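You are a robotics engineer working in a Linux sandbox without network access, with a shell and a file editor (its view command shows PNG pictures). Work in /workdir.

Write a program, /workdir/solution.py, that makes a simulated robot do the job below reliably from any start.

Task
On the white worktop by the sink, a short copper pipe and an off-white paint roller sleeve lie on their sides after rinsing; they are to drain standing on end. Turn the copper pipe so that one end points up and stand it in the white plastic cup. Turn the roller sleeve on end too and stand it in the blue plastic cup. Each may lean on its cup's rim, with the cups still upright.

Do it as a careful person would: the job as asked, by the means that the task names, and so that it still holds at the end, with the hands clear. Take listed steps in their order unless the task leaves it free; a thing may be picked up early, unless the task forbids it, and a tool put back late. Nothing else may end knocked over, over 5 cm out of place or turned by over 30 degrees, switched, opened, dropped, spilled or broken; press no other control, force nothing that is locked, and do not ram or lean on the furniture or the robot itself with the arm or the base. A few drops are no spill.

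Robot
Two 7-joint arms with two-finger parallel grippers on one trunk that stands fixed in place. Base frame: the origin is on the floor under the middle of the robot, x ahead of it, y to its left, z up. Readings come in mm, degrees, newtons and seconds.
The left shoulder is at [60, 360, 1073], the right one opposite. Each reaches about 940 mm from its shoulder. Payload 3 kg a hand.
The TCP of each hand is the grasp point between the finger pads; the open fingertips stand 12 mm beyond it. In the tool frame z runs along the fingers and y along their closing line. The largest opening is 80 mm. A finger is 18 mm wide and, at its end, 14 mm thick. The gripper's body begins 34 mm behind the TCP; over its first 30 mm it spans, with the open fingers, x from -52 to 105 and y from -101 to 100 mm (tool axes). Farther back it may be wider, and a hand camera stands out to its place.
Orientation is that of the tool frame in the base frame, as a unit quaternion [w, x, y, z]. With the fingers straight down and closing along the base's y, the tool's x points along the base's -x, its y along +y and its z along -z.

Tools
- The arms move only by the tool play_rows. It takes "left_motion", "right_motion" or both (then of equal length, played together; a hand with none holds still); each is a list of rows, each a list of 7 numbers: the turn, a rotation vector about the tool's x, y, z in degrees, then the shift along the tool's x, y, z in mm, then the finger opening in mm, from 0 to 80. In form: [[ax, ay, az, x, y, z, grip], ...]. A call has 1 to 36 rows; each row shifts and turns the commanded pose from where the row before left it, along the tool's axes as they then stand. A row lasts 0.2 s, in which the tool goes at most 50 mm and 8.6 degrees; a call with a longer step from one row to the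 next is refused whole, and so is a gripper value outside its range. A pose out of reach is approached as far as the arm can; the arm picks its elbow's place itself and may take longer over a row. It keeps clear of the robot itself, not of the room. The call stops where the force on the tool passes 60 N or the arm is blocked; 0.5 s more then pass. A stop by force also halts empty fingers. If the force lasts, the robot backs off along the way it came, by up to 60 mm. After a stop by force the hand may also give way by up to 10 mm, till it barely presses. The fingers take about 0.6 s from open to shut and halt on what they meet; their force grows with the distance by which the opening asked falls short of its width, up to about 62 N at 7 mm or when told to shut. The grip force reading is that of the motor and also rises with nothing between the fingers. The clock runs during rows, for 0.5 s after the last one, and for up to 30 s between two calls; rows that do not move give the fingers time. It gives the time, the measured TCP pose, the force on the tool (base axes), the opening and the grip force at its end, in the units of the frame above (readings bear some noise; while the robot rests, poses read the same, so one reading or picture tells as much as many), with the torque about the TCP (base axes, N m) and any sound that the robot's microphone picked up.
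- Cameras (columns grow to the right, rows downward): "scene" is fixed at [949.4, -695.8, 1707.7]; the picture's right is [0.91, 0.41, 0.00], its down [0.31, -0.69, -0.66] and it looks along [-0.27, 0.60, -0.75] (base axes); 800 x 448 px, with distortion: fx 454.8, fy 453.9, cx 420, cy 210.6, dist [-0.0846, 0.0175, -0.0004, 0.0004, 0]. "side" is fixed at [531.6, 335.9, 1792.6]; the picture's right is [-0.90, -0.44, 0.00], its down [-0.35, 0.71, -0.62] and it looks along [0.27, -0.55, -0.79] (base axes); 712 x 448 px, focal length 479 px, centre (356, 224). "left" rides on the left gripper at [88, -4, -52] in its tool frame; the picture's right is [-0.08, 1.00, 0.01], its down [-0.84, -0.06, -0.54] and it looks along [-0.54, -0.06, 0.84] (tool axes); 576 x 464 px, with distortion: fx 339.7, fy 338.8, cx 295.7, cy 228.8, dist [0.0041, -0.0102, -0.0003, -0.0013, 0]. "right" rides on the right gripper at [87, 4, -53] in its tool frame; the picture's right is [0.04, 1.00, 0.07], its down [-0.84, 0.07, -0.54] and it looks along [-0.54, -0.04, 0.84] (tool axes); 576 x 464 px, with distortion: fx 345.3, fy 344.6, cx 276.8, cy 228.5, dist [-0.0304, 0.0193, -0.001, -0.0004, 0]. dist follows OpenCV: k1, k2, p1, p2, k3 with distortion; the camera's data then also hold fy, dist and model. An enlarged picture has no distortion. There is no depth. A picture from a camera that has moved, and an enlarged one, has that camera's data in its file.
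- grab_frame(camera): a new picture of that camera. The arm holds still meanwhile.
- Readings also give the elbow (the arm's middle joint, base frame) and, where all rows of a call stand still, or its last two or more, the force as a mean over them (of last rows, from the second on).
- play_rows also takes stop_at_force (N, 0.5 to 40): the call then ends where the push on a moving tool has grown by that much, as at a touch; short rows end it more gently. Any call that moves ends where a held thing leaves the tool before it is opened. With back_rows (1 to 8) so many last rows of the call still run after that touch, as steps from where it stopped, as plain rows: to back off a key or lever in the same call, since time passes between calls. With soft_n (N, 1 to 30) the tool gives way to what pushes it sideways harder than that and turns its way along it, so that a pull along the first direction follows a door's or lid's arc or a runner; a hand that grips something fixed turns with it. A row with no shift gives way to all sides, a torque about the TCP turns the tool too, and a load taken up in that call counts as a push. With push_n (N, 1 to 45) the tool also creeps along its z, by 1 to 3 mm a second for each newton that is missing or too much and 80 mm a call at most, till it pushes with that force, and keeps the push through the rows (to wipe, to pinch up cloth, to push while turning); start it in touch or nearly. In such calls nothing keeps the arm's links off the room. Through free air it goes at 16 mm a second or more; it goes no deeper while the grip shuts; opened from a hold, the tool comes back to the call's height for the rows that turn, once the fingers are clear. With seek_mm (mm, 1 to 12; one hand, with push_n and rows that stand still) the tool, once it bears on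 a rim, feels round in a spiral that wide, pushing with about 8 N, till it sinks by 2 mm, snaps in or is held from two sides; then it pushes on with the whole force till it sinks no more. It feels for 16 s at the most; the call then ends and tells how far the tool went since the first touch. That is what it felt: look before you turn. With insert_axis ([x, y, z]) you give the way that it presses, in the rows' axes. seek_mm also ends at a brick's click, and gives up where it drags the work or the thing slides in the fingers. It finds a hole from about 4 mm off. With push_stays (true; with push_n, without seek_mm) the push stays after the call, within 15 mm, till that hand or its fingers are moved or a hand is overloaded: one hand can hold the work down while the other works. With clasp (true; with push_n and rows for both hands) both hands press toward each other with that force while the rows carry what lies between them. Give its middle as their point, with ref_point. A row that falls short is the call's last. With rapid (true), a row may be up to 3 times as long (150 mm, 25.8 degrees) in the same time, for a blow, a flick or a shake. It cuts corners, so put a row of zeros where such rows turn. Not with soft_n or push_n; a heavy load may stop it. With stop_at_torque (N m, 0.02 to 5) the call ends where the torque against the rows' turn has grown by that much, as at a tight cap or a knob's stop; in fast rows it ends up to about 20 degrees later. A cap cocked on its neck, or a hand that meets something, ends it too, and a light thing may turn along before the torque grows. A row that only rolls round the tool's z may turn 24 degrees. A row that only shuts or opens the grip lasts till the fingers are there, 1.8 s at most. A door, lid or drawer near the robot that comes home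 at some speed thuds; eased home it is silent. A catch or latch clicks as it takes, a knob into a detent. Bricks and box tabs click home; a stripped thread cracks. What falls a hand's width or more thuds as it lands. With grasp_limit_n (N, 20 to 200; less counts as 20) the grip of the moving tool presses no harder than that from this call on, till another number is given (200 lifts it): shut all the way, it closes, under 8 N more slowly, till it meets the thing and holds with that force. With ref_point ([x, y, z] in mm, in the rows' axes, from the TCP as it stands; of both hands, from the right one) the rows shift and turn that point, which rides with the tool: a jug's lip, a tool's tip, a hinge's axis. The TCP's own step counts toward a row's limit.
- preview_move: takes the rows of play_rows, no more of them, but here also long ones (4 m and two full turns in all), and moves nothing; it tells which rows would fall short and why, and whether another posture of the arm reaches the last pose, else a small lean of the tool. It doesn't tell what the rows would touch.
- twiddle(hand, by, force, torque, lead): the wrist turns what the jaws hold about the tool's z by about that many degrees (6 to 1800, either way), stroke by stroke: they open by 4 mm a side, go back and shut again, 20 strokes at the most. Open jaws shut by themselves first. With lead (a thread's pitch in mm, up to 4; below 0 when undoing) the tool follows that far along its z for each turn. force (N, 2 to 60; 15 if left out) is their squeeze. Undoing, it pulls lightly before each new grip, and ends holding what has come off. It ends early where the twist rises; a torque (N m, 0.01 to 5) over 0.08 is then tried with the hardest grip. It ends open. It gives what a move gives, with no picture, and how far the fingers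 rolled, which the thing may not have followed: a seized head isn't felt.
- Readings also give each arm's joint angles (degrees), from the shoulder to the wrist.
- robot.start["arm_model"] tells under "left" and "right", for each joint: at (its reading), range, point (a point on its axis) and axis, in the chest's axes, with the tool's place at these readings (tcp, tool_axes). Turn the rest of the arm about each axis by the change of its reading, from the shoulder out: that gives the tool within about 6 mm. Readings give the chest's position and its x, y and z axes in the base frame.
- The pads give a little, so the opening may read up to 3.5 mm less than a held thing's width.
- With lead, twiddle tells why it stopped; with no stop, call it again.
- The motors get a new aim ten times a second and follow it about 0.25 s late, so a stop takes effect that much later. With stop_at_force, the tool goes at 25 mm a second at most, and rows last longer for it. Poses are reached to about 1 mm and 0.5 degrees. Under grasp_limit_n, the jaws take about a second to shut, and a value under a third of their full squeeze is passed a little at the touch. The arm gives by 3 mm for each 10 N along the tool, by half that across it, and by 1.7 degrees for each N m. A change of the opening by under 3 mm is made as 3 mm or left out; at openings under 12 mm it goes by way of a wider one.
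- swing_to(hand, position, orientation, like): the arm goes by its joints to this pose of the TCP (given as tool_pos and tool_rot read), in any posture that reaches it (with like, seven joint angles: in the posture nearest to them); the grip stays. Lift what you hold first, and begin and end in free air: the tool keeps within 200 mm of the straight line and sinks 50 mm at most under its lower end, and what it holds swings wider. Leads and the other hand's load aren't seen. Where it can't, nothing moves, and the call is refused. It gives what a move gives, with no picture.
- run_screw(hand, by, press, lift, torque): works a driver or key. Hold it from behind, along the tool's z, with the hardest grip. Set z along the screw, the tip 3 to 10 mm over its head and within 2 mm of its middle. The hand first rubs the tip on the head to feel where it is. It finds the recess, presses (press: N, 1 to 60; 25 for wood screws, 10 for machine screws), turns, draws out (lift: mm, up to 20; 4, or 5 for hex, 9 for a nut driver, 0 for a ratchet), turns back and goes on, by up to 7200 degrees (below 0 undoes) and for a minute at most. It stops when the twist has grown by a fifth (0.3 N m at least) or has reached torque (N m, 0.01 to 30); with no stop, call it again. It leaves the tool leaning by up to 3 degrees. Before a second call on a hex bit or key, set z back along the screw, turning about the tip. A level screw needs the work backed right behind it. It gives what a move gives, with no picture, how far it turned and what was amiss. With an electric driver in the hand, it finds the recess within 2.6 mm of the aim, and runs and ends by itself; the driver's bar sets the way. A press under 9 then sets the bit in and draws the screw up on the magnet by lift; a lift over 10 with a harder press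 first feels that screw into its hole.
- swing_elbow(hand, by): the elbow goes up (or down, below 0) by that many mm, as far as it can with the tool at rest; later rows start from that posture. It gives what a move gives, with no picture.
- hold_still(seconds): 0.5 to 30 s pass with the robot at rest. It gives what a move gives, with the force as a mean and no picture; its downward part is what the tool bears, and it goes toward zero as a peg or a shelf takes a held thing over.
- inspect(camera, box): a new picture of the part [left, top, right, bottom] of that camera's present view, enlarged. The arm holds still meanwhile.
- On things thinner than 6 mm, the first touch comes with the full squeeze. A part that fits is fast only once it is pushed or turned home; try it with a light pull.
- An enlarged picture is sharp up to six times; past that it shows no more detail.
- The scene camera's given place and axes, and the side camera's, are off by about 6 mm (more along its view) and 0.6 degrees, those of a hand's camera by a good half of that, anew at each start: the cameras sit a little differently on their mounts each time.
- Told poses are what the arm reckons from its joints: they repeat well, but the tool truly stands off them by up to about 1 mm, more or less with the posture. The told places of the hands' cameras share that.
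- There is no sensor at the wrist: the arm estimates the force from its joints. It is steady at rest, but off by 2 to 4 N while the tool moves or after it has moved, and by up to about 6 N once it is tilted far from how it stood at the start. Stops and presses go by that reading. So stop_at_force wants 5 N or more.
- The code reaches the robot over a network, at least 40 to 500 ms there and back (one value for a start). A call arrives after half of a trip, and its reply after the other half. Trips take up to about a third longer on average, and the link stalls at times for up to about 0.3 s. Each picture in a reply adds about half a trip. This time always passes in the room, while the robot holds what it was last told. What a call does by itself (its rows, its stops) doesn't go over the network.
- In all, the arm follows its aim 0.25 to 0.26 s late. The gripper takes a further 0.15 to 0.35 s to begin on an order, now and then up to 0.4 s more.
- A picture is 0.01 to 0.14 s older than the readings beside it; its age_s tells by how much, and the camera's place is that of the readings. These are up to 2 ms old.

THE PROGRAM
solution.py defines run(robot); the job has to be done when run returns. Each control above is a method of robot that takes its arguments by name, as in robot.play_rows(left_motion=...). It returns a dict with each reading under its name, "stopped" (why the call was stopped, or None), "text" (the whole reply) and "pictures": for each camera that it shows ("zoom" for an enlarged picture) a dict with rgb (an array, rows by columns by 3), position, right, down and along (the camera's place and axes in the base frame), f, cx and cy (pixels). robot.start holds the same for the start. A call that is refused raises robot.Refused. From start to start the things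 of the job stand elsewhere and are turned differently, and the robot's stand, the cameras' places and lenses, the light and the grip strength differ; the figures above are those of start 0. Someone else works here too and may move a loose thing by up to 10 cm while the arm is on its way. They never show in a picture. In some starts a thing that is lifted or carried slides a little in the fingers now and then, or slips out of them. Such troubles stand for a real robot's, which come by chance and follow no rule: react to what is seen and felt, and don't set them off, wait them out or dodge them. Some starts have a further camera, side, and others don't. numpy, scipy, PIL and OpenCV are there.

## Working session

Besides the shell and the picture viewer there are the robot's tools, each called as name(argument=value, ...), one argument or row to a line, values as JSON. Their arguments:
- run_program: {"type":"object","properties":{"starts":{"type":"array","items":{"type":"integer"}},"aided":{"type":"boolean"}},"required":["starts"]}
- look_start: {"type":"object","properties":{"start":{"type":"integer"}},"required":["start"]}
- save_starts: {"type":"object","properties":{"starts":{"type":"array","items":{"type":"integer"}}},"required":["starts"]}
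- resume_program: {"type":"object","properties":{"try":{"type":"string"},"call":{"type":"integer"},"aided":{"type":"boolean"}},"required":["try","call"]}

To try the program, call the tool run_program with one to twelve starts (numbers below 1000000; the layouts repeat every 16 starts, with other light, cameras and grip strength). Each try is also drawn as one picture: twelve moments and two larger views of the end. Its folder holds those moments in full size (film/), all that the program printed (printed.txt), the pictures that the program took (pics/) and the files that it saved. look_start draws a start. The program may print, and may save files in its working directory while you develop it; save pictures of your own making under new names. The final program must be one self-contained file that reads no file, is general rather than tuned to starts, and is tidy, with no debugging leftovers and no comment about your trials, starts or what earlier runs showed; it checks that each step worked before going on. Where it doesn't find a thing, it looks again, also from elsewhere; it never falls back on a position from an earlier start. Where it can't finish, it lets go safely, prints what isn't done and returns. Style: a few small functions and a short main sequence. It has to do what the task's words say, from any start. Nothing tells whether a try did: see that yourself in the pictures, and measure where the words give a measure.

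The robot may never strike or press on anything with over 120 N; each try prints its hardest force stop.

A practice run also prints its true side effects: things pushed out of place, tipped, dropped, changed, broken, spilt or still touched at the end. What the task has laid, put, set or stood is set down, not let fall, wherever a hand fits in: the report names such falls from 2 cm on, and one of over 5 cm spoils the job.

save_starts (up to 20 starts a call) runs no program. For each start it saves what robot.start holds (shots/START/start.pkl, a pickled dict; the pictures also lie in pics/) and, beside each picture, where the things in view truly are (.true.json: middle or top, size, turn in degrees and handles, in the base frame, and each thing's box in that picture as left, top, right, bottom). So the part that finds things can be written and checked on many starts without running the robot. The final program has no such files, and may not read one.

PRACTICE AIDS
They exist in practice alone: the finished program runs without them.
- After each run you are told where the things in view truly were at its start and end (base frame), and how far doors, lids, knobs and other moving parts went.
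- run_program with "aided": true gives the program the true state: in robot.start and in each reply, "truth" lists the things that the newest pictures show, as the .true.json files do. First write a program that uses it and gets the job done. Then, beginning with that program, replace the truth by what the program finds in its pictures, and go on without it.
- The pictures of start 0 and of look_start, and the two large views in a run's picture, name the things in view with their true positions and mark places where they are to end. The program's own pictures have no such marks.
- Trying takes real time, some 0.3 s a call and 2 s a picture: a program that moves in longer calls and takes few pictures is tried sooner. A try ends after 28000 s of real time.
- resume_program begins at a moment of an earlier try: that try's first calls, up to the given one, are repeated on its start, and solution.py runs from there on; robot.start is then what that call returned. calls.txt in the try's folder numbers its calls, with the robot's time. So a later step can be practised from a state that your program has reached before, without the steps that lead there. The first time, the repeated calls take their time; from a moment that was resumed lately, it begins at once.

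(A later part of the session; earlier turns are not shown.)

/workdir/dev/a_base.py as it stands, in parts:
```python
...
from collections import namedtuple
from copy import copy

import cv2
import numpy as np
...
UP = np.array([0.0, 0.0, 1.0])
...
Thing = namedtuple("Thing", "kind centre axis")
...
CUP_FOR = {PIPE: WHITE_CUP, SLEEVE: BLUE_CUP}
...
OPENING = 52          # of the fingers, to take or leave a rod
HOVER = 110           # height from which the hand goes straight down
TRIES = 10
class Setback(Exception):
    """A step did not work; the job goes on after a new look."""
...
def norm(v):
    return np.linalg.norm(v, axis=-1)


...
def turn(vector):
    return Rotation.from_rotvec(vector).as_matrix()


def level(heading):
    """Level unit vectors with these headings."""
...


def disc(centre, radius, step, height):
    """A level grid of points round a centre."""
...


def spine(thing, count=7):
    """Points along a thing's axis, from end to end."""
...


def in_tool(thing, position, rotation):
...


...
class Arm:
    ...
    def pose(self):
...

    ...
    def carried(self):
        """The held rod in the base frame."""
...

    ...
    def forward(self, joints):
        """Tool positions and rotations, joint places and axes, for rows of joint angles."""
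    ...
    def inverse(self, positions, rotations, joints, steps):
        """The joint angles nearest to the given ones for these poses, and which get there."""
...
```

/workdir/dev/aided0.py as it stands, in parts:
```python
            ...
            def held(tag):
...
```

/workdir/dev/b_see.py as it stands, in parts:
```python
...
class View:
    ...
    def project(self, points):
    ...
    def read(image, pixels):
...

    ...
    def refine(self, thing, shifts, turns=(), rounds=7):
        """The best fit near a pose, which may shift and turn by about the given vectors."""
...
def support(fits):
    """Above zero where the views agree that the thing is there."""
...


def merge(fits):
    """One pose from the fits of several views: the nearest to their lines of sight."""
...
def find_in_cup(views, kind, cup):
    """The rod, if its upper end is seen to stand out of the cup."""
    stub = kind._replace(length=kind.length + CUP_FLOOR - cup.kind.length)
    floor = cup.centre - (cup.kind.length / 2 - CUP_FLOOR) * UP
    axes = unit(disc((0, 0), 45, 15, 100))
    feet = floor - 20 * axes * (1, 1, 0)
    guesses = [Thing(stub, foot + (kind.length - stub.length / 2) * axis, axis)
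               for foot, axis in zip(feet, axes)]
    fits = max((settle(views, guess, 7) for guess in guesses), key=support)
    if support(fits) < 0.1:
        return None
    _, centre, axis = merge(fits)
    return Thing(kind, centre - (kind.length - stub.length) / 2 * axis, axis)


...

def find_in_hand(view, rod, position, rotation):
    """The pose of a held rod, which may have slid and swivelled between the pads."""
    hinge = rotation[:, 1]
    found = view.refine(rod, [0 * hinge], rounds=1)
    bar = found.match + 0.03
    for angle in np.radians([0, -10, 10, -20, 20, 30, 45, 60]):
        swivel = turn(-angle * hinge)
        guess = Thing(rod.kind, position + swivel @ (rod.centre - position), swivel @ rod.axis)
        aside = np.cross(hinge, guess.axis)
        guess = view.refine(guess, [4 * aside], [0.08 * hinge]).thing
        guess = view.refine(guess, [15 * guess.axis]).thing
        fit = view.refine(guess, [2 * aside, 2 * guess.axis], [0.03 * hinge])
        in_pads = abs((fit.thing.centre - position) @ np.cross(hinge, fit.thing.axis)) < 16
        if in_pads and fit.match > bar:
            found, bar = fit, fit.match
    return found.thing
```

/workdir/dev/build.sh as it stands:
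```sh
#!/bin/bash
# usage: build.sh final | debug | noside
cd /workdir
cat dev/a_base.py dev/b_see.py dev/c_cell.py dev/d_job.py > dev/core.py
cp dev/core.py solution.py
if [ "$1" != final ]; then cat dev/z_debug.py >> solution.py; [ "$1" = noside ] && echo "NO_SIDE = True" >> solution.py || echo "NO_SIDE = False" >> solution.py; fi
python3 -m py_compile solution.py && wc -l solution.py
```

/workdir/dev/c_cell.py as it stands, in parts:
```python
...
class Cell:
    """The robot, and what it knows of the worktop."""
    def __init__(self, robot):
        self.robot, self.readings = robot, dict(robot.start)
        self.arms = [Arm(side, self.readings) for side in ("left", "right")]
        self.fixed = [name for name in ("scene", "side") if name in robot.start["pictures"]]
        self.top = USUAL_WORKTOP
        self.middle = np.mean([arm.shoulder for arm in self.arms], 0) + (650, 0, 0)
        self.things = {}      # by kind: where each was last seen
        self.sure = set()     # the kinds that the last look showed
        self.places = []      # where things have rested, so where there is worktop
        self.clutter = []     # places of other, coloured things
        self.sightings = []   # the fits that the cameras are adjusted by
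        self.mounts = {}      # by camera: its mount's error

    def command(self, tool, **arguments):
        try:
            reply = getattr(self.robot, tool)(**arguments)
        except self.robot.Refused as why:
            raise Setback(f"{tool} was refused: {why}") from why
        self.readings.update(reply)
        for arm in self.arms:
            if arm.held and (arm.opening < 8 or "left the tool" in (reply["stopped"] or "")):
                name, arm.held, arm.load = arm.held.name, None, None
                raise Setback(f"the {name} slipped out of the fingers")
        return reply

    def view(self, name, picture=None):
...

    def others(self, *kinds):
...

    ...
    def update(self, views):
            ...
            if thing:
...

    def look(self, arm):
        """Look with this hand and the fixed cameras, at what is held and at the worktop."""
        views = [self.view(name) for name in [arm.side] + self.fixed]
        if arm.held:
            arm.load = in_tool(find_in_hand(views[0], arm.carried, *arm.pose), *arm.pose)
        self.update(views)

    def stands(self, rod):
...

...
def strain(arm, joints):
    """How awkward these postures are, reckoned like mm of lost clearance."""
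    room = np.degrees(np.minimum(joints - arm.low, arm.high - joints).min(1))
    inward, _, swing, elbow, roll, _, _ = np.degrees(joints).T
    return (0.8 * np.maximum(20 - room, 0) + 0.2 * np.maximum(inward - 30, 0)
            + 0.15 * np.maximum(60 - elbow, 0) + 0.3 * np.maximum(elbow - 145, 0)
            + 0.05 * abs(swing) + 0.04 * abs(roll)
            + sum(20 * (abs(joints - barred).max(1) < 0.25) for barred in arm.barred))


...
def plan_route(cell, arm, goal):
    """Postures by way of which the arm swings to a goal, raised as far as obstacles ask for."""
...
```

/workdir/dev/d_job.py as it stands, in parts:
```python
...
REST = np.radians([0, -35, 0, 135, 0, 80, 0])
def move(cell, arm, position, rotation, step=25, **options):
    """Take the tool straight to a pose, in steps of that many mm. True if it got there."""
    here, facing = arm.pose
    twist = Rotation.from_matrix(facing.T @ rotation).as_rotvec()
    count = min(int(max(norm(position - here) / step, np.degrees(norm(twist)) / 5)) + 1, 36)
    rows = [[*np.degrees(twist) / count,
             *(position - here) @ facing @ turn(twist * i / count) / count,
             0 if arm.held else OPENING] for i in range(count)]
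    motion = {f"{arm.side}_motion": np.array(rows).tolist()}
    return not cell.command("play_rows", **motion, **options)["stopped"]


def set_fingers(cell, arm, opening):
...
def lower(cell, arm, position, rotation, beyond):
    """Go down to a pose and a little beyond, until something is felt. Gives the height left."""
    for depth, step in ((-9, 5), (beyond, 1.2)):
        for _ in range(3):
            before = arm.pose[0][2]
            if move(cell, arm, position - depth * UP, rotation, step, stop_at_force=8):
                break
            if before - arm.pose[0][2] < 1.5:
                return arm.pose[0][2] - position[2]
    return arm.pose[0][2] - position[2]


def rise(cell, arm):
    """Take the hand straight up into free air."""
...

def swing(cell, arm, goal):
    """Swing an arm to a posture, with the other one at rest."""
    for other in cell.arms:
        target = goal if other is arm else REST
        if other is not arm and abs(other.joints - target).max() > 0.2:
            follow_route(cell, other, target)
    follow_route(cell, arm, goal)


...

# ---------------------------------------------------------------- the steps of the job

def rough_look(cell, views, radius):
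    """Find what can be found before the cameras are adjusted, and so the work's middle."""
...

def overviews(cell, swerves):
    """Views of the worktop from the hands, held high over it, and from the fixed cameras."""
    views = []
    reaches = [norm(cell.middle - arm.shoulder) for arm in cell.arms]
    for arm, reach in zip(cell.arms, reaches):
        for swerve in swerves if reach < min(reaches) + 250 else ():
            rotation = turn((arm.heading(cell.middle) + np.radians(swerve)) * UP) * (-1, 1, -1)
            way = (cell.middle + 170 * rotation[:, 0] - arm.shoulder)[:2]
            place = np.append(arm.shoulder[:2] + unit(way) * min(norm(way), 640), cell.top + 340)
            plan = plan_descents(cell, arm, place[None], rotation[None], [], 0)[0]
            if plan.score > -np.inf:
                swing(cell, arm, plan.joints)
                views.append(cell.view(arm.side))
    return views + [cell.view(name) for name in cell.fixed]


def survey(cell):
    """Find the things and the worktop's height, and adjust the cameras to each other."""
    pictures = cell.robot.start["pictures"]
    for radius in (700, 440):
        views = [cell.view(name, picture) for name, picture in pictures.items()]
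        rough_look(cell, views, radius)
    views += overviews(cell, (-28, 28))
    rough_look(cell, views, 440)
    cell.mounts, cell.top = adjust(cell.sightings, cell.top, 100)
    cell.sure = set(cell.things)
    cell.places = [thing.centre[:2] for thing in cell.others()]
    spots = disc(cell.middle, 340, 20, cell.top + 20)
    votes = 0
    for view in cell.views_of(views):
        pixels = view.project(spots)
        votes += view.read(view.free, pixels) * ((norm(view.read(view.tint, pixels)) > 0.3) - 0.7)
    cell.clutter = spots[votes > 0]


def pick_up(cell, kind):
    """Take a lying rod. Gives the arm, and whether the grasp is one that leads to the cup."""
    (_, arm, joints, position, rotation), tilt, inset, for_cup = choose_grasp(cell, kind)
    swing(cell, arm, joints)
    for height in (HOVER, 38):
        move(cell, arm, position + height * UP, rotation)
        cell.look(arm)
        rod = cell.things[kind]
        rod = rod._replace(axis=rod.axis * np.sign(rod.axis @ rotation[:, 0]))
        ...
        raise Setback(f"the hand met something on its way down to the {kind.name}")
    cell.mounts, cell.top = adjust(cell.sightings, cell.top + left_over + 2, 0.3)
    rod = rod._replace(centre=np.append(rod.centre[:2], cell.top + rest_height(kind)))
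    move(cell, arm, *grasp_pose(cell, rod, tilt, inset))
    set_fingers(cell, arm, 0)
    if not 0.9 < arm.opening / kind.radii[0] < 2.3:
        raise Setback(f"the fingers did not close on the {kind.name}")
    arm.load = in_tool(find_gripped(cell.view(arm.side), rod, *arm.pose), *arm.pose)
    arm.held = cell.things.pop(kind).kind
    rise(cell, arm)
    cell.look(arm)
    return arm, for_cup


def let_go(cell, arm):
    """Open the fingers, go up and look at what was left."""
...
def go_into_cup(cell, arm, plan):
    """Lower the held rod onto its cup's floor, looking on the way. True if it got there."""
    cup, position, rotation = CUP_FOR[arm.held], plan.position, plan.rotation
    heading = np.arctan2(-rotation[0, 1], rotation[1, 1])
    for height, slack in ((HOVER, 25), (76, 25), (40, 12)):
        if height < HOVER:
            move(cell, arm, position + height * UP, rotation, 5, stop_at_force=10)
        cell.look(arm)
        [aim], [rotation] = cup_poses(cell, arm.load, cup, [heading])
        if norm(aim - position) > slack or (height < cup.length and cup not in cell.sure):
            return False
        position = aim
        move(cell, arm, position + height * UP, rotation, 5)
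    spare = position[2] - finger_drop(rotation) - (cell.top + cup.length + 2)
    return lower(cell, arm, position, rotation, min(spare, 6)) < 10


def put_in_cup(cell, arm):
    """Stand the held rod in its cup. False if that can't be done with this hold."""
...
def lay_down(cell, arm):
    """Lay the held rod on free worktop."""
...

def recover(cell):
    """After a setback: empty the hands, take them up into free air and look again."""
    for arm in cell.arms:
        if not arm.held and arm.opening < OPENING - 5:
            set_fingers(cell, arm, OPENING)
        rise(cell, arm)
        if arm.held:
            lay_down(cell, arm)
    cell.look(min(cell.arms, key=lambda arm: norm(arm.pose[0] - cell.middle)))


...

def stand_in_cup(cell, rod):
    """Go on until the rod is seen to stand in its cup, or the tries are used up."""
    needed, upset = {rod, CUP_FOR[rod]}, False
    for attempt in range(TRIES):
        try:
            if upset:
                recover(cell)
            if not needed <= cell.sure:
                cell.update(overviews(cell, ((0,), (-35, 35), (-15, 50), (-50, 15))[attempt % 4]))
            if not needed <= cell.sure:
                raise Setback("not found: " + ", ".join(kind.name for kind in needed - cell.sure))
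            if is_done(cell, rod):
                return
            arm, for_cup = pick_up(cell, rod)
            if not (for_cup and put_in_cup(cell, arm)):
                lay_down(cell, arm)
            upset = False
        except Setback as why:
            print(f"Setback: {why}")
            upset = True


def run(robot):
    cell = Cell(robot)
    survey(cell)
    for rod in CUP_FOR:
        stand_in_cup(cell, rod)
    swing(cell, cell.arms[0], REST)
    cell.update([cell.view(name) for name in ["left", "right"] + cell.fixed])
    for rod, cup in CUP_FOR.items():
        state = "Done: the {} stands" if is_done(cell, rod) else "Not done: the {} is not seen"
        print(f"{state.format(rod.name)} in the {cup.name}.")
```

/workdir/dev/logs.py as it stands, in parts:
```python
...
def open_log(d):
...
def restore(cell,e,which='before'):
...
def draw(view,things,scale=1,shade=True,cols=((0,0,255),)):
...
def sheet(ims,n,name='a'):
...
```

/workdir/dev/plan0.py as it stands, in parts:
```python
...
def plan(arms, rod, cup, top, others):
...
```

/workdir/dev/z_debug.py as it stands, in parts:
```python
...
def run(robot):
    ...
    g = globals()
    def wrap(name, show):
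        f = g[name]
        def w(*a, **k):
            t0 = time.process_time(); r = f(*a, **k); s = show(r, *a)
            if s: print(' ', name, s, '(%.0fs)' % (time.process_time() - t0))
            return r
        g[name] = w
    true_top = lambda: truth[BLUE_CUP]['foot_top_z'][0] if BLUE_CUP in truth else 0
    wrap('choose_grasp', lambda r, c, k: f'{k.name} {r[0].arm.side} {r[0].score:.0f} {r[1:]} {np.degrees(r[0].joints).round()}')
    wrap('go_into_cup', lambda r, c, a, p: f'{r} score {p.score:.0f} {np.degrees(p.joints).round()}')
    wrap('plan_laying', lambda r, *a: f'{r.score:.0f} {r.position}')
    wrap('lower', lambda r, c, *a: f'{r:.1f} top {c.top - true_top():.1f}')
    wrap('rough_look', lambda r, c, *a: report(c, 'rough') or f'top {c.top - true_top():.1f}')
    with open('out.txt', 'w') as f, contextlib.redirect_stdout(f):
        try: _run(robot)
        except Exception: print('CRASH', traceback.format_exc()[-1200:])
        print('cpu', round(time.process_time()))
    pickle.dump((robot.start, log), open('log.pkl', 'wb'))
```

resume_program(
  try="011_start5",
  call=176,
  aided=true,
)

```text
start 5: the program ran to its end; ended at 257 s after 3 calls; force stops 0; side effects: mini roller sleeve is still touched; picture: runs/013_start5/film.png
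truly, at the start (base frame, mm): copper ferrule pipe middle [790.0, -242.0, 931.0], turned 116.0 degrees; white mixing cup middle [859.0, -61.0, 954.0], turned 179.0 degrees; mini roller sleeve middle [673.0, 5.0, 934.0], turned -4.0 degrees; blue mixing cup middle [900.0, 31.0, 954.0], turned -98.0 degrees
truly, at the end (base frame, mm): copper ferrule pipe middle [860.0, -63.0, 982.0], turned -134.0 degrees; white mixing cup middle [859.0, -61.0, 954.0], turned 179.0 degrees; mini roller sleeve middle [897.0, 33.0, 1022.0], turned 144.0 degrees; blue mixing cup middle [900.0, 31.0, 954.0], turned -98.0 degrees; yellow sponge middle [1001.0, -28.0, 936.0]; open soap paste tin middle [782.0, 97.0, 933.0], turned 116.0 degrees; green scouring pad middle [995.0, -189.0, 928.0]; green hand towel middle [1059.0, -150.0, 1335.0], its own corners [[1056.0, -272.0, 1228.0], [1091.0, -46.0, 1231.0], [1058.0, -39.0, 1225.0], [1034.0, -258.0, 1227.0]], 8% lying open; hide glue heater switch middle [765.0, 411.0, 896.0], turned to 0.0 degrees (shut 0.0, open 90.0)
truly, parts that move: hide glue heater switch turns from 0 (shut) to 90 (open) degrees: 0 at the start, 0 to 0 on the way, 0 at the end; brush sink cupboard door turns from 0 (shut) to 94 (open) degrees: 0 at the start, 0 to 0 on the way, 0 at the end
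[ 16.2  67.2  11.8  27.    3.5  51.4 -23.2] [ 899.9   31.2 1061.2]
[-164.  -99. -164.    6. -164.  -33. -209.] [164.  99. 164. 174. 164. 179. 119.]
left hand would fall short: row 1, 2, 3, 4 (row 1: the arm is stretched; short by 20.0 mm and 0.0 degrees; no clear posture reaches the last pose from here)
['t: 257.1', 'left_tool_pos: [899.9, 31.1, 1061.2]', 'left_tool_rot: [0.3, 0.318, 0.892, -0.112]', 'left_force: [1.8, -1.7, -0.1]', 'left_wrist_torque: [0.19, 0.14, 0.13]', 'left_gripper_width: 18.8', 'left_finger_force: 46.3', 'left_joint angles: [16.2, 67.2, 11.8, 27.0, 3.5, 51.4, -23.2]', 'left_elbow: [364.8, 253.9, 1121.0]', 'left hand out of reach, approached as far as the arm can: row 1 (row 1: the arm is stretched; short by 20.0 mm and 0.0 degrees)', "left joints allow a turn about the tool's z of: [190.0, -140.0]"]
```

```bash
cd /workdir && python3 - <<'EOF'
import re
def sub(path, old, new):
    s=open(path).read(); assert s.count(old)==1, (path, old, s.count(old)); open(path,'w').write(s.replace(old,new))
B,C,D='dev/b_see.py','dev/c_cell.py','dev/d_job.py'
s=open(B).read()
s=s[:s.index('def find_in_hand')]+'''def find_in_hand(view, rod, position, rotation):
    """The pose of a held rod, which may have slid and swivelled between the pads."""
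    hinge = rotation[:, 1]

    def fit(rod, shift, swivel):
        aside = np.cross(hinge, rod.axis)
        return view.refine(rod, [1.2 * hinge, shift * aside], [0.012 * aside, swivel * hinge])

    found = fit(rod, 0, 0)
    rod, bar = found.thing, found.match + 0.06
    for angle in np.radians([0, -8, 8, -16, 16, 24, 35, 50]):
        swivel = turn(-angle * hinge)
        guess = Thing(rod.kind, position + swivel @ (rod.centre - position), swivel @ rod.axis)
        guess = fit(guess, 3, 0.06).thing
        moved = fit(view.refine(guess, [15 * guess.axis]).thing, 1, 0.02)
        in_pads = abs((moved.thing.centre - position) @ np.cross(hinge, moved.thing.axis)) < 12
        if in_pads and moved.match > bar:
            found, bar = moved, moved.match
    return found.thing
'''
open(B,'w').write(s)
sub(B,'''    """The rod, if its upper end is seen to stand out of the cup."""''','''    """The upper end of a rod, if it is seen to stand out of the cup."""''')
sub(B,'''    if support(fits) < 0.1:
        return None
    _, centre, axis = merge(fits)
    return Thing(kind, centre - (kind.length - stub.length) / 2 * axis, axis)
''','''    return merge(fits) if support(fits) > 0.1 else None
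''')
sub(C,'''        if arm.held:
            arm.load = in_tool(''','''        if arm.held and spine(arm.carried)[-1, 2] > self.top + CUP_FOR[arm.held].length:
            arm.load = in_tool(''')
sub(C,'''            + 0.15 * np.maximum(60 - elbow, 0) + 0.3''','''            + 0.012 * np.maximum(65 - elbow, 0) ** 2 + 0.3''')
sub(D,'''    return not cell.command("play_rows", **motion, **options)["stopped"]
''','''    stopped = cell.command("play_rows", **motion, **options)["stopped"]
    return not stopped and norm(arm.pose[0] - position) < 5
''')
sub(D,'((-9, 5), (beyond, 1.2))','((min(beyond, -9), 5), (beyond, 1.2))')
s=open(D).read()
a,b=s.index('def swing('),s.index('# ---------------------------------------------------------------- the steps')
s=s[:a]+'''def swing_leg(cell, arm, joints):
    """Swing to a near posture, in two halves if the robot finds no way at one go."""
    [position], [rotation], _, _ = arm.forward(joints)
    orientation = np.roll(Rotation.from_matrix(rotation).as_quat(), 1)
    try:
        reply = cell.command("swing_to", hand=arm.side, position=position.tolist(),
                             orientation=orientation.tolist(), like=np.degrees(joints).tolist())
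    except cell.robot.Refused:
        if abs(joints - arm.joints).max() < 0.2:
            raise
        swing_leg(cell, arm, (joints + arm.joints) / 2)
        swing_leg(cell, arm, joints)
    else:
        if reply["stopped"]:
            raise Setback(reply["stopped"])


def swing(cell, arm, goal):
    """Swing an arm to a posture, once the other one is at rest."""
    for other in cell.arms:
        if other is not arm and abs(other.joints - REST).max() > 0.2:
            for joints in plan_route(cell, other, REST):
                swing_leg(cell, other, joints)
    arm.barred.append(goal)
    for joints in plan_route(cell, arm, goal):
        swing_leg(cell, arm, joints)
    arm.barred.pop()


'''+s[b:]
a=s.index('def recover(')
s=s[:a]+'''def stand_in_cup(cell, rod):
    """Go on until the rod is seen to stand in its cup."""
    for _ in range(4):
        make_sure(cell, {rod, CUP_FOR[rod]})
        if cell.stands(rod):
            return
        arm, for_cup = pick_up(cell, rod)
        if not (for_cup and put_in_cup(cell, arm)):
            lay_down(cell, arm)
    raise Setback(f"no hold on the {rod.name} led to its cup")


def clear_hands(cell):
    """Lay down what the hands hold and take them up into free air."""
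    for arm in cell.arms:
        if not arm.held and arm.opening < OPENING - 5:
            set_fingers(cell, arm, OPENING)
        rise(cell, arm)
        if arm.held:
            lay_down(cell, arm)


def withdraw(cell):
    """Bring both arms to rest; a rod that is still held is first set down where it is."""
    for arm in cell.arms:
        if arm.held:
            position, rotation = arm.pose
            height = spine(arm.carried)[:, 2].min() - cell.top
            lower(cell, arm, position - height * UP, rotation, 5)
            let_go(cell, arm)
    swing(cell, cell.arms[0], REST)


def persist(step, cell, *arguments):
    """Repeat a step, with free hands and after a new look, until it works. False if it won't."""
    for count in range(TRIES):
        try:
            if count:
                clear_hands(cell)
                cell.look(min(cell.arms, key=lambda arm: norm(arm.pose[0] - cell.middle)))
            step(cell, *arguments)
            return True
        except (Setback, cell.robot.Refused) as why:
            print(f"Setback: {why}")
    return False


def run(robot):
    cell = Cell(robot)
    persist(survey, cell)
    stood = [rod for rod in CUP_FOR if persist(stand_in_cup, cell, rod)]
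    cell.sure.clear()   # so that both are checked by a new look from above
    stood = [rod for rod in stood if persist(stand_in_cup, cell, rod)]
    persist(withdraw, cell)
    for rod, cup in CUP_FOR.items():
        if rod in stood:
            print(f"Done: the {rod.name} stands in the {cup.name}.")
        else:
            print(f"Not done: the {rod.name} is not seen to stand in the {cup.name}.")
'''
open(D,'w').write(s)
sub(D,'''def pick_up(cell, kind):''','''def make_sure(cell, kinds):
    """Look again, from new places each time, unless the last look showed these things."""
    if not kinds <= cell.sure:
        cell.update(overviews(cell, next(cell.swerves)))
    if not kinds <= cell.sure:
        raise Setback("not found: " + ", ".join(kind.name for kind in kinds - cell.sure))


def pick_up(cell, kind):''')
sub(D,'''    views += overviews(cell, (-28, 28))''','''    views += overviews(cell)''')
sub(D,'overviews(cell, next(cell.swerves))','overviews(cell)')
sub(D,'''def overviews(cell, swerves):
    """Views of the worktop from the hands, held high over it, and from the fixed cameras."""
    views = []
''','''def overviews(cell):
    """Views from the hands, held at new places high over the work, and from the fixed cameras."""
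    views, swerves = [], next(cell.swerves)
''')
sub(D,'''    arm.held = cell.things.pop(kind).kind
''','''    arm.held = cell.things.pop(kind).kind
    cell.places += list(spine(rod, 4)[:, :2])
''')
sub(D,'''        if norm(aim - position) > slack or (height < cup.length and cup not in cell.sure):
            return False
''','''        _, [in_reach] = arm.inverse(aim + HOVER * UP, rotation, plan.joints, 20)
        cup_lost = height < cup.length and cup not in cell.sure
        if norm(aim - position) > slack or cup_lost or not in_reach:
            return False
''')
sub(C,'''        try:
            reply = getattr(self.robot, tool)(**arguments)
        except self.robot.Refused as why:
            raise Setback(f"{tool} was refused: {why}") from why
''','''        reply = getattr(self.robot, tool)(**arguments)
''')
sub(C,'''        self.mounts = {}      # by camera: its mount's error
''','''        self.mounts = {}      # by camera: its mount's error
        self.swerves = cycle([(-28, 28), (0,), (-15, 50), (-50, 15)])   # sides to look from
''')
sub('dev/a_base.py','from copy import copy\n','from copy import copy\nfrom itertools import cycle\n')
sub('dev/z_debug.py','''    true_top =''','''    hands = []
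    def keep(name):
        f = g[name]
        def w(view, rod, p, r):
            out = f(view, rod, p, r); t = lambda x: (x.kind.name, x.kind.squash, x.centre, x.axis)
            hands.append(dict(what=name, look=len(log), rod=t(rod), out=t(out), pose=(p, r), truth={k.name: t for k, t in truth.items()},
                pic=name == 'find_gripped' and (view.name, {**view.picture, 'rgb': cv2.imencode('.png', view.picture['rgb'])[1]})))
            return out
        g[name] = w
    keep('find_gripped'); keep('find_in_hand')
    true_top =''')
sub('dev/z_debug.py','''    pickle.dump((robot.start, log), open('log.pkl', 'wb'))''','''    pickle.dump((robot.start, log), open('log.pkl', 'wb')); pickle.dump(hands, open('hands.pkl', 'wb'))''')
EOF
cat > /tmp/v.py <<'EOF'
exec(open('/workdir/dev/logs.py').read())
cell,log=open_log('011_start5'); ims=[]
for grp in ((25,26,27,29,30,32,33),(39,40,41,43,44),(2,3,4,6)):
    v=restore(cell,log[grp[0]]); a=[a for a in cell.arms if a.held][0]
    t=log[grp[0]]['truth'][a.held.name]; ax=level(np.radians(t['yaw'])); ax*=np.sign(ax@a.carried.axis)
    L=in_tool(a.carried._replace(centre=np.array(t['centre']),axis=ax),*a.pose); print('true',L.centre,L.axis)
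    for i in grp:
        v=restore(cell,log[i]); o=[]; t0=time.time()
        for ang,sl in ((0,0),(8,5),(-8,-5),(8,-5),(-16,0),(0,8),(4,0)):
            R=turn(np.radians([0,ang,0])); a.load=L._replace(centre=R@(L.centre+sl*L.axis),axis=R@L.axis)
            l=in_tool(find_in_hand(v[0],a.carried,*a.pose),*a.pose)
            d=spine(l)[-1]-spine(L)[-1]
            o.append('%3.0f %3.0f %3.0f'%(d@L.axis,d@np.cross([0,1,0],L.axis),np.degrees(np.arctan2(l.axis[2],l.axis[0])-np.arctan2(L.axis[2],L.axis[0]))))
        print(i,' | '.join(o),'%.1f'%((time.time()-t0)/7))
EOF
python3 /tmp/v.py
```

```text
true [26.99  1.05 28.61] [0.71 0.02 0.71]
25  -0  -0   0 |  -1   2  -2 |   1  -2   2 |  -0   1  -2 |  -0  -1   2 |   1  -1   1 |   0  -0  -1 0.4
26   0   0   0 |   1  -1  -0 |   2  -2   1 |   2  -1   1 |  -0   1  -2 |   2  -1   1 |   0   1  -3 0.5
27  -3   1  -1 |  -3   4  -4 |  -4   2  -3 |  -3   3  -3 |  -3  -1   0 |   1  -1   1 |  -3   1  -1 0.5
29  -0   0   0 |  -1   1  -2 |  -0   0  -1 |  -1   1  -2 |   1  -2   2 |  -1   0   0 |   0  -1   0 0.4
30  -0   0   0 |  -1  -0   1 |  -2   3  -3 |   0  -3   3 |   0  -1   1 |  -5   5  -6 |   0  -1   1 0.4
32  -0  -0   0 |   2  -3   3 |  -1   2  -2 |  -1   2  -3 |  -1   0  -0 |   1  -2   2 |  -0   0  -2 0.4
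33  -0  -0   0 |  -1   1  -1 |   1  -2   2 |  -3   3  -2 |   1  -2   3 |   1  -2   2 |  -0  -0  -1 0.5
true [25.52  0.05 26.87] [0.71 0.   0.71]
39   0   0   0 |  -2   2  -5 |   1  -2   1 |   2  -3   2 |   0   0  -2 |   3  -4   2 |   0  -0  -2 0.4
40   0  -0   0 |   2  -2   0 |   2  -2   0 |   2  -2  -0 |   1  -0  -2 |   2  -2   1 |   0   1  -3 0.4
41   0  -0   0 |   5  -7   5 |  -2  -1  -3 |  -3   1  -4 |   1  -2  -0 |   2  -3   1 |   1  -1  -1 0.4
43   1  -2   1 |   5  -7   5 |   2  -3   1 |   2  -2   1 |   1  -1  -0 |   1  -3   2 |   1  -1  -1 0.4
44   1  -2   0 |  -0   1  -3 |   2  -3   2 |   2  -3   2 |   0  -1   0 |   1  -2   0 |   0  -1  -1 0.4
true [28.36 -0.49 20.11] [ 0.87 -0.    0.5 ]
2  -0   0   0 |  -1   0   1 |  -1   0   0 |  -1   1  -1 |  -0  -0  -0 |  -1   1   0 |  -0  -0  -0 0.4
3  -0  -0   0 |  -2   2  -0 |  -1   2  -1 |   1  -2   2 |  -0  -0   1 |  -1   1   0 |  -0   0   1 0.5
4  -0   0   0 |  -1   1  -0 |  -0  -0   1 |  -0  -0   0 |  -0  -1   1 |  -1   1   1 |  -0  -0   0 0.6
6  -0   0   0 |  -1   1  -0 |  -1   2  -1 |  -1   1   0 |  -0   0   1 |  -1   1   0 |  -0   0   0 0.4
```

```bash
cd /workdir && cat > dev/ed.py <<'EOF'
def sub(path, old, new):
    s=open(path).read(); assert s.count(old)==1, (path, old, s.count(old)); open(path,'w').write(s.replace(old,new))
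A,B,C,D,Z=['/workdir/dev/'+n+'.py' for n in ('a_base','b_see','c_cell','d_job','z_debug')]
EOF
python3 - <<'EOF'
exec(open('/workdir/dev/ed.py').read())
sub(B,'''        guess = fit(guess, 3, 0.06).thing
        moved = fit(view.refine(guess, [15 * guess.axis]).thing, 1, 0.02)
        in_pads = abs((moved.thing.centre - position) @ np.cross(hinge, moved.thing.axis)) < 12
''','''        for reach in (3, 2):
            moved = view.refine(fit(guess, reach, 0.02 * reach).thing, [5 * reach * guess.axis])
            guess = moved.thing
        in_pads = abs((guess.centre - position) @ np.cross(hinge, guess.axis)) < 12
''')
EOF
python3 /tmp/v.py; bash dev/build.sh noside
```

```text
true [26.99  1.05 28.61] [0.71 0.02 0.71]
25  -0  -0   0 |  -0   0  -2 |  -0  -1   1 |  -0   1  -2 |  -0  -1   1 |   0   0  -1 |   0  -0  -0 0.5
26   0   0   0 |   1  -1   1 |   2  -2   3 |   2  -1   1 |  -0   1  -2 |   2  -2   3 |   0   1  -3 0.5
27  -3   1  -1 |  -3   3  -3 |  -3   3  -3 |  -3   2  -2 |  -3   2  -2 |  -3   2  -2 |  -3   2  -2 0.4
29  -0   0   0 |  -1   1  -2 |  -0   0  -1 |  -1   1  -2 |   1  -2   2 |  -0   0  -1 |   0  -1   1 0.4
30  -0   0   0 |  -1   0  -1 |  -4   3  -4 |   0  -3   3 |   0  -1   1 |  -2   2  -2 |   0  -1   1 0.5
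32  -0  -0   0 |  -1   2  -3 |  -1   1  -3 |  -2   2  -1 |  -1   0  -0 |   1  -2   3 |  -0   1  -2 0.5
33  -0  -0   0 |  -1   0  -0 |  -2   1  -1 |  -3   3  -2 |   1  -2   2 |   1  -2   1 |  -0   0  -2 0.5
true [25.52  0.05 26.87] [0.71 0.   0.71]
39   0   0   0 |  -2   1  -3 |   1  -2   0 |   1  -2   1 |   0   0  -2 |   0   0  -2 |   0  -0  -2 0.4
40   0  -0   0 |   2  -2   1 |   2  -2   0 |   2  -2   1 |   1  -0  -2 |   2  -2   1 |   0   1  -3 0.5
41   0  -0   0 |  -3   3  -6 |  -2  -1  -1 |  -3   0  -3 |   1  -2   1 |   2  -2   0 |   1  -1  -0 0.7
43   2  -3   2 |  -3   2  -4 |   1  -2  -0 |   2  -3   3 |   1  -1  -0 |   0  -0  -3 |   1  -1  -1 0.4
44  -0  -0  -2 |  -0   0  -2 |   1  -2  -0 |   1  -3   1 |   1  -3   3 |   1  -1  -1 |   0  -1  -1 0.6
true [28.36 -0.49 20.11] [ 0.87 -0.    0.5 ]
2  -0   0   0 |  -1   1  -0 |  -1   0   0 |  -1   1  -1 |  -0  -0  -0 |  -1   1  -0 |  -0  -0  -0 0.5
3  -0  -0   0 |  -1   2  -0 |  -1   2  -0 |   0  -1   1 |  -0  -0   1 |  -1   2  -0 |  -0   0   1 0.5
4  -0   0   0 |  -1   0   1 |  -0  -1   1 |  -0  -1   1 |  -0  -1   1 |  -1   1   0 |  -0  -0   1 0.5
6  -0   0   0 |  -1   1   0 |  -1   2  -0 |  -0   1   0 |  -0   0   1 |  -0   1   0 |  -0   1   0 0.6
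1015 solution.py
```

run_program(
  starts=[16,17,18,19,20,21,22,23],
  aided=true,
)

```text
start 16: the program ran to its end; ended at 242 s after 128 calls; force stops 0; side effects: none; picture: runs/014_start16/film.png
truly, at the start (base frame, mm): copper ferrule pipe middle [774.0, -120.0, 926.0], turned -96.0 degrees; white mixing cup middle [975.0, -325.0, 948.0], turned -171.0 degrees; mini roller sleeve middle [677.0, 49.0, 928.0], turned -26.0 degrees; blue mixing cup middle [883.0, 20.0, 948.0], turned -109.0 degrees; open soap paste tin middle [796.0, 137.0, 928.0], turned 148.0 degrees
truly, at the end (base frame, mm): copper ferrule pipe middle [980.0, -324.0, 977.0], turned -131.0 degrees; white mixing cup middle [975.0, -324.0, 948.0], turned -171.0 degrees; mini roller sleeve middle [884.0, 20.0, 967.0], turned -119.0 degrees; blue mixing cup middle [883.0, 19.0, 948.0], turned -109.0 degrees; copper hide glue kettle middle [656.0, 463.0, 893.0], turned 104.0 degrees
truly, parts that move: tap spout turns from 0 (shut) to 60 (open) degrees: 0 at the start, 0 to 0 on the way, 0 at the end; hide glue heater switch turns from 0 (shut) to 90 (open) degrees: 0 at the start, 0 to 0 on the way, 0 at the end

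start 17: the program ran to its end; ended at 264 s after 126 calls; force stops 0; side effects: none; picture: runs/014_start17/film.png
truly, at the start (base frame, mm): copper ferrule pipe middle [644.0, -129.0, 926.0], turned -5.0 degrees; white mixing cup middle [769.0, -118.0, 949.0], turned 1.0 degrees; mini roller sleeve middle [650.0, 146.0, 929.0], turned 49.0 degrees; blue mixing cup middle [914.0, 37.0, 949.0], turned 32.0 degrees
truly, at the end (base frame, mm): copper ferrule pipe middle [771.0, -119.0, 977.0], turned -141.0 degrees; white mixing cup middle [768.0, -118.0, 949.0], turned 1.0 degrees; mini roller sleeve middle [917.0, 40.0, 967.0], turned -111.0 degrees; blue mixing cup middle [914.0, 37.0, 949.0], turned 32.0 degrees; copper hide glue kettle middle [627.0, 448.0, 894.0], turned 103.0 degrees; hide glue heater switch middle [752.0, 437.0, 892.0], turned to 0.0 degrees (shut 0.0, open 90.0)
truly, parts that move: hide glue heater switch turns from 0 (shut) to 90 (open) degrees: 0 at the start, 0 to 0 on the way, 0 at the end

start 18: the program ran to its end; ended at 273 s after 140 calls; force stops 0; side effects: none; picture: runs/014_start18/film.png
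truly, at the start (base frame, mm): copper ferrule pipe middle [685.0, -84.0, 925.0], turned -160.0 degrees; white mixing cup middle [950.0, -98.0, 947.0], turned -132.0 degrees; mini roller sleeve middle [745.0, 161.0, 928.0], turned 180.0 degrees; blue mixing cup middle [697.0, 10.0, 947.0], turned 61.0 degrees
truly, at the end (base frame, mm): copper ferrule pipe middle [951.0, -98.0, 976.0], turned -123.0 degrees; white mixing cup middle [949.0, -99.0, 947.0], turned -132.0 degrees; mini roller sleeve middle [701.0, 9.0, 966.0], turned -174.0 degrees; blue mixing cup middle [698.0, 10.0, 947.0], turned 61.0 degrees; copper hide glue kettle middle [628.0, 545.0, 892.0], turned 108.0 degrees
truly, parts that move: tap spout turns from 0 (shut) to 60 (open) degrees: 0 at the start, 0 to 0 on the way, 0 at the end; hide glue heater switch turns from 0 (shut) to 90 (open) degrees: 0 at the start, 0 to 0 on the way, 0 at the end; green nest box roof turns from 0 (shut) to 100 (open) degrees: -0 at the start, -0 to -0 on the way, -0 at the end

start 19: the program ran to its end; ended at 611 s after 248 calls; force stops 0; side effects: none; picture: runs/014_start19/film.png
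truly, at the start (base frame, mm): copper ferrule pipe middle [388.0, -600.0, 914.0], turned 178.0 degrees; white mixing cup middle [569.0, -877.0, 936.0], turned -172.0 degrees; mini roller sleeve middle [648.0, -374.0, 917.0], turned 51.0 degrees; blue mixing cup middle [476.0, -695.0, 936.0], turned -109.0 degrees
truly, at the end (base frame, mm): copper ferrule pipe middle [388.0, -600.0, 914.0], turned 178.0 degrees; white mixing cup middle [569.0, -877.0, 936.0], turned -172.0 degrees; mini roller sleeve middle [648.0, -374.0, 917.0], turned 51.0 degrees; blue mixing cup middle [476.0, -695.0, 936.0], turned -109.0 degrees
truly, parts that move: hide glue heater switch turns from 0 (shut) to 90 (open) degrees: 0 at the start, 0 to 0 on the way, 0 at the end

start 20: the program ran to its end; ended at 1047 s after 652 calls; force stops 0; side effects: none; picture: runs/014_start20/film.png
truly, at the start (base frame, mm): copper ferrule pipe middle [668.0, -174.0, 931.0], turned 113.0 degrees; white mixing cup middle [842.0, -255.0, 953.0], turned 61.0 degrees; mini roller sleeve middle [693.0, 14.0, 934.0], turned 102.0 degrees; blue mixing cup middle [847.0, -26.0, 953.0], turned 72.0 degrees; open soap paste tin middle [798.0, 176.0, 933.0], turned -150.0 degrees
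truly, at the end (base frame, mm): copper ferrule pipe middle [863.0, -189.0, 931.0], turned 8.0 degrees; white mixing cup middle [842.0, -255.0, 953.0], turned 61.0 degrees; mini roller sleeve middle [850.0, -25.0, 972.0], turned 173.0 degrees; blue mixing cup middle [847.0, -26.0, 953.0], turned 72.0 degrees; copper hide glue kettle middle [647.0, 491.0, 898.0], turned 106.0 degrees
truly, parts that move: brush sink cupboard door turns from 0 (shut) to 94 (open) degrees: 0 at the start, 0 to 0 on the way, 0 at the end; tap spout turns from 0 (shut) to 60 (open) degrees: 0 at the start, 0 to 0 on the way, 0 at the end; hide glue heater switch turns from 0 (shut) to 90 (open) degrees: 0 at the start, 0 to 0 on the way, 0 at the end

start 21: the program ran to its end; ended at 223 s after 114 calls; force stops 0; side effects: none; picture: runs/014_start21/film.png
truly, at the start (base frame, mm): copper ferrule pipe middle [790.0, -242.0, 931.0], turned 116.0 degrees; white mixing cup middle [859.0, -61.0, 954.0], turned 179.0 degrees; mini roller sleeve middle [673.0, 5.0, 934.0], turned -4.0 degrees; blue mixing cup middle [900.0, 30.0, 954.0], turned -98.0 degrees; copper hide glue kettle middle [642.0, 420.0, 899.0], turned 107.0 degrees; open soap paste tin middle [782.0, 96.0, 933.0], turned 116.0 degrees
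truly, at the end (base frame, mm): copper ferrule pipe middle [861.0, -61.0, 982.0], turned -153.0 degrees; white mixing cup middle [859.0, -61.0, 954.0], turned 179.0 degrees; mini roller sleeve middle [899.0, 31.0, 972.0], turned -122.0 degrees; blue mixing cup middle [901.0, 29.0, 954.0], turned -98.0 degrees; copper hide glue kettle middle [642.0, 420.0, 899.0], turned 107.0 degrees; measuring jug middle [620.0, 572.0, 923.0], turned -56.0 degrees; hide glue heater switch middle [765.0, 411.0, 896.0], turned to 0.0 degrees (shut 0.0, open 90.0)
truly, parts that move: hide glue heater switch turns from 0 (shut) to 90 (open) degrees: 0 at the start, 0 to 0 on the way, 0 at the end

start 22: the program ran to its end; ended at 204 s after 125 calls; force stops 0; side effects: none; picture: runs/014_start22/film.png
truly, at the start (base frame, mm): copper ferrule pipe middle [440.0, -485.0, 914.0], turned -168.0 degrees; white mixing cup middle [612.0, -486.0, 936.0], turned 124.0 degrees; mini roller sleeve middle [570.0, -348.0, 917.0], turned 153.0 degrees; blue mixing cup middle [799.0, -506.0, 936.0], turned 119.0 degrees; open soap paste tin middle [695.0, -414.0, 916.0], turned 113.0 degrees
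truly, at the end (base frame, mm): copper ferrule pipe middle [615.0, -486.0, 965.0], turned -115.0 degrees; white mixing cup middle [611.0, -486.0, 936.0], turned 124.0 degrees; mini roller sleeve middle [801.0, -507.0, 955.0], turned -112.0 degrees; blue mixing cup middle [800.0, -507.0, 936.0], turned 119.0 degrees; open soap paste tin middle [695.0, -414.0, 916.0], turned 113.0 degrees
truly, parts that move: brush sink cupboard door turns from 0 (shut) to 94 (open) degrees: 0 at the start, 0 to 0 on the way, 0 at the end; hide glue heater switch turns from 0 (shut) to 90 (open) degrees: 0 at the start, 0 to 0 on the way, 0 at the end

start 23: the program ran to its end; ended at 282 s after 131 calls; force stops 0; side effects: soap tin on the floor; soap tin was pushed out of place; picture: runs/014_start23/film.png
truly, at the start (base frame, mm): copper ferrule pipe middle [683.0, -3.0, 927.0], turned -147.0 degrees; white mixing cup middle [936.0, -94.0, 949.0], turned -56.0 degrees; mini roller sleeve middle [672.0, 113.0, 930.0], turned -57.0 degrees; blue mixing cup middle [907.0, 295.0, 949.0], turned 94.0 degrees; open soap paste tin middle [791.0, 251.0, 929.0], turned 174.0 degrees; copper hide glue kettle middle [582.0, 542.0, 894.0], turned 118.0 degrees
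truly, at the end (base frame, mm): copper ferrule pipe middle [936.0, -94.0, 978.0], turned -23.0 degrees; white mixing cup middle [936.0, -94.0, 949.0], turned -56.0 degrees; mini roller sleeve middle [905.0, 293.0, 968.0], turned -20.0 degrees; blue mixing cup middle [907.0, 295.0, 949.0], turned 94.0 degrees; copper hide glue kettle middle [582.0, 542.0, 894.0], turned 118.0 degrees; green nest box roof middle [434.0, -786.0, 1121.0], turned to -0.0 degrees (shut 0.0, open 100.0); hide glue heater switch middle [695.0, 556.0, 892.0], turned to 0.0 degrees (shut 0.0, open 90.0)
truly, parts that move: green nest box roof turns from 0 (shut) to 100 (open) degrees: -0 at the start, -0 to -0 on the way, -0 at the end; hide glue heater switch turns from 0 (shut) to 90 (open) degrees: 0 at the start, 0 to 0 on the way, 0 at the end; brush sink cupboard door turns from 0 (shut) to 94 (open) degrees: 0 at the start, 0 to 0 on the way, 0 at the end; tap spout turns from 0 (shut) to 60 (open) degrees: 0 at the start, 0 to 0 on the way, 0 at the end
```

```bash
cd /workdir && for s in 19 20 23; do echo == $s; head -32 runs/014_start$s/out.txt | cut -c1-170; done
```

```text
== 19
   rough 0.0 bl? 391 | co? 835
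  rough_look top -42.8 (7s)
   rough 0.0 co? 893
  rough_look top -24.9 (6s)
   rough 25.7 
  rough_look top -24.9 (25s)
   look0 61.6 
Setback: not found: white cup, copper pipe
   look1 61.6 
   look2 86.4 
Setback: not found: white cup, copper pipe
   look3 86.4 co 890
   look4 117.0 co? 890
Setback: not found: white cup, copper pipe
   look5 117.0 co 889
   look6 148.4 co? 889
Setback: not found: white cup, copper pipe
   look7 148.4 co 888
   look8 175.7 co? 888
Setback: not found: white cup, copper pipe
   look9 175.7 co 890
   look10 200.5 co? 890
Setback: not found: white cup, copper pipe
   look11 200.5 co 889
   look12 232.2 co? 889
Setback: not found: white cup, copper pipe
   look13 232.2 co 889
   look14 262.7 co? 889
Setback: not found: white cup, copper pipe
   look15 262.7 co 888
   look16 289.6 co? 888
Setback: not found: white cup, copper pipe
== 20
   rough 0.0 bl? 7 | so? 12 | co? 5 | ro? 5
  rough_look top -1.0 (12s)
   rough 0.0 bl? 5 | wh? 2 | so? 6 | co? 3 | ro? 6
  rough_look top 2.4 (6s)
   rough 34.0 bl? 2 | wh? 1 | so? 4 | co? 1 | ro? 3
  rough_look top 4.4 (24s)
  choose_grasp copper pipe right 23 [35, 25, True] [ 12.  19.  20. 100. -43.  74. -65.] (2s)
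   look0 64.6 bl 1 | wh 1 | so 1 | co 1 | ro 1
   look1 67.9 bl 0 | wh 1 | so 1 | co 1 | ro 2
Setback: the copper pipe has moved
   look2 70.8 bl 1 | wh 1 | so 1 | co 1 | ro 2
  choose_grasp copper pipe right 26 [40, 25, True] [ -3.  15.  15. 106.  37.  72.  63.] (3s)
   look3 81.1 bl 1 | wh 1 | so 1 | co 2 | ro 1
   look4 84.3 bl 0 | wh 1 | so 1 | co 3 | ro 1
  lower -6.4 top 4.4 (0s)
Setback: the copper pipe slipped out of the fingers
   look5 101.6 bl 0 | wh 1 | so 1 | ro 1 | co 2
  choose_grasp copper pipe right 26 [40, 25, True] [ -3.  14.  15. 107.  38.  72.  63.] (3s)
   look6 108.7 bl 0 | wh 1 | so 1 | ro 1 | co 1
   look7 111.9 bl 0 | wh 1 | so 1 | ro 0 | co 2
  lower -2.0 top 0.1 (0s)
   look8 125.9 bl 0 | wh 1 | so 1 | ro 1 | held (25,27) 40deg sq1.05 err 1.1 tilt 0/0
   look9 131.7 bl 0 | wh 1 | so 1 | ro 371 | held (25,27) 40deg sq1.05 err 2.4 tilt 90/90
   look10 138.0 bl 0 | wh 1 | so 1 | ro 372 | held (25,27) 40deg sq1.05 err 1.9 tilt 90/90
   look11 143.3 bl 1 | wh? 1 | so 1 | ro 358 | held (25,27) 40deg sq1.05 err 1.7 tilt 90/90
  go_into_cup False score 30 [11. 23. -4. 99.  3.  8. -2.] (5s)
   look12 148.4 bl 0 | wh 1 | so 1 | ro 380 | held (25,27) 40deg sq1.05 err 1.9 tilt 90/90
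   look13 153.3 bl 0 | wh 1 | so 1 | ro 378 | held (25,27) 40deg sq1.05 err 2.1 tilt 90/90
   look14 158.6 bl 0 | wh? 1 | so 1 | ro 359 | held (25,27) 40deg sq1.05 err 1.5 tilt 90/90
  go_into_cup False score 30 [11. 23. -3. 99.  3.  8. -2.] (4s)
   look15 163.6 bl 0 | wh 1 | so 1 | ro? 359 | held (25,27) 40deg sq1.05 err 1.7 tilt 90/90
   look16 170.4 bl 0 | wh 1 | so 1 | ro 376 | held (25,27) 40deg sq1.05 err 1.9 tilt 89/89
== 23
   rough 0.0 bl? 6 | wh? 8 | so? 4 | co? 4 | ro? 5
  rough_look top -0.8 (19s)
   rough 0.0 bl? 4 | wh? 3 | so? 5 | co? 2 | ro? 2
  rough_look top 2.0 (9s)
   rough 44.5 bl? 6 | wh? 3 | so? 5 | co? 3 | ro? 3
  rough_look top 2.5 (34s)
  choose_grasp copper pipe right 27 [40, 25, True] [   4.   15.   25.  122.  -11.    5. -177.] (3s)
   look0 81.3 bl 1 | wh 0 | so 5 | co 2 | ro 1
   look1 84.0 bl 1 | wh 0 | so 5 | co 2 | ro 0
Setback: the copper pipe has moved
   look2 86.7 bl 1 | wh 0 | so 4 | co 2 | ro 1
  choose_grasp copper pipe right 27 [40, 25, True] [   7.   19.   20.  115.   -5.    7. -184.] (2s)
   look3 92.4 bl 1 | wh 1 | so 4 | co 2 | ro 1
   look4 94.9 bl 1 | wh 1 | so 4 | co 1 | ro 1
  lower -4.6 top 2.5 (0s)
   look5 109.1 bl 1 | wh 1 | so 4 | ro 3 | held (28,28) 40deg sq1.05 err 2.7 tilt 0/0
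   look6 118.4 bl 1 | wh 1 | so? 4 | ro? 3 | held (28,28) 40deg sq1.05 err 3.5 tilt 90/90
   look7 125.1 bl 1 | wh 1 | so 4 | ro? 3 | held (28,28) 40deg sq1.05 err 3.2 tilt 90/90
   look8 132.5 bl 1 | wh 1 | so 4 | ro 1 | held (28,28) 40deg sq1.05 err 3.5 tilt 90/90
  lower -3.5 top -0.0 (0s)
  go_into_cup True score 26 [16. 54.  2. 48. -3. 27.  1.] (8s)
   look9 143.1 bl 1 | wh? 1 | so 4 | ro? 1 | co^ 3
   look10 159.3 bl 1 | wh 1 | so 2 | ro 1 | co^ 0
  choose_grasp roller sleeve left 23 [35, 13, True] [ -62.   58.   88.  121.  -60.   38. -185.] (2s)
   look11 173.8 bl 1 | wh 1 | so 2 | ro 2 | co^ 1
   look12 176.9 bl 1 | wh 1 | so 4 | ro 3 | co^ 1
  lower -2.1 top -0.0 (0s)
   look13 190.4 bl 1 | wh 1 | so 3 | co^ 4 | held (27,27) 37deg sq0.64 err 1.7 tilt 3/4
  TEXT heard: thud
   look14 204.0 bl 1 | wh 0 | so? 71 | co^ 1 | held (33,20) 26deg sq0.64 err 1.1 tilt 79/78
   look15 209.6 bl 1 | wh? 0 | so? 71 | co^ 1 | held (33,20) 26deg sq0.64 err 0.7 tilt 89/89
   look16 215.4 bl 2 | wh? 0 | so? 71 | co^ 1 | held (33,20) 26deg sq0.64 err 1.0 tilt 90/89
```

```bash
cd /workdir && cat > /tmp/v.py <<'EOF'
exec(open('/workdir/dev/logs.py').read())
cell,log=open_log('014_start19')
views=[cell.view(n,p) for n,p in cell.robot.start['pictures'].items()]
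rough_look(cell,views,700); print(cell.things)
ims=[]
for v in views:
    ims.append(draw(v,cell.others()))
    if v.name=='scene':
        im=np.clip(128+400*np.dstack([-v.tint[...,1],0*v.tint[...,0],v.tint[...,0]]),0,255).astype(np.uint8)
        for p in v.project(disc((710,0),240,24,900)): cv2.circle(im,p.astype(int).tolist(),1,(0,0,0))
        ims.append(im)
sheet(ims,2)
EOF
python3 /tmp/v.py
```

```text
{Kind(name='blue cup', length=70, radii=(26.5, 35.2), tint=(-0.21, -0.34), spread=0.16, upright=True, squash=1.0): Thing(kind=Kind(name='blue cup', length=70, radii=(26.5, 35.2), tint=(-0.21, -0.34), spread=0.16, upright=True, squash=1.0), centre=array([ 772.48, -440.41,  935.  ]), axis=array([0., 0., 1.])), Kind(name='copper pipe', length=120, radii=(13, 13), tint=(0.44, 0.58), spread=0.3, upright=False, squash=1.0): Thing(kind=Kind(name='copper pipe', length=120, radii=(13, 13), tint=(0.44, 0.58), spread=0.3, upright=False, squash=1.0), centre=array([1045.63,  -85.21,  913.  ]), axis=array([-0.77,  0.64,  0.  ]))}
```

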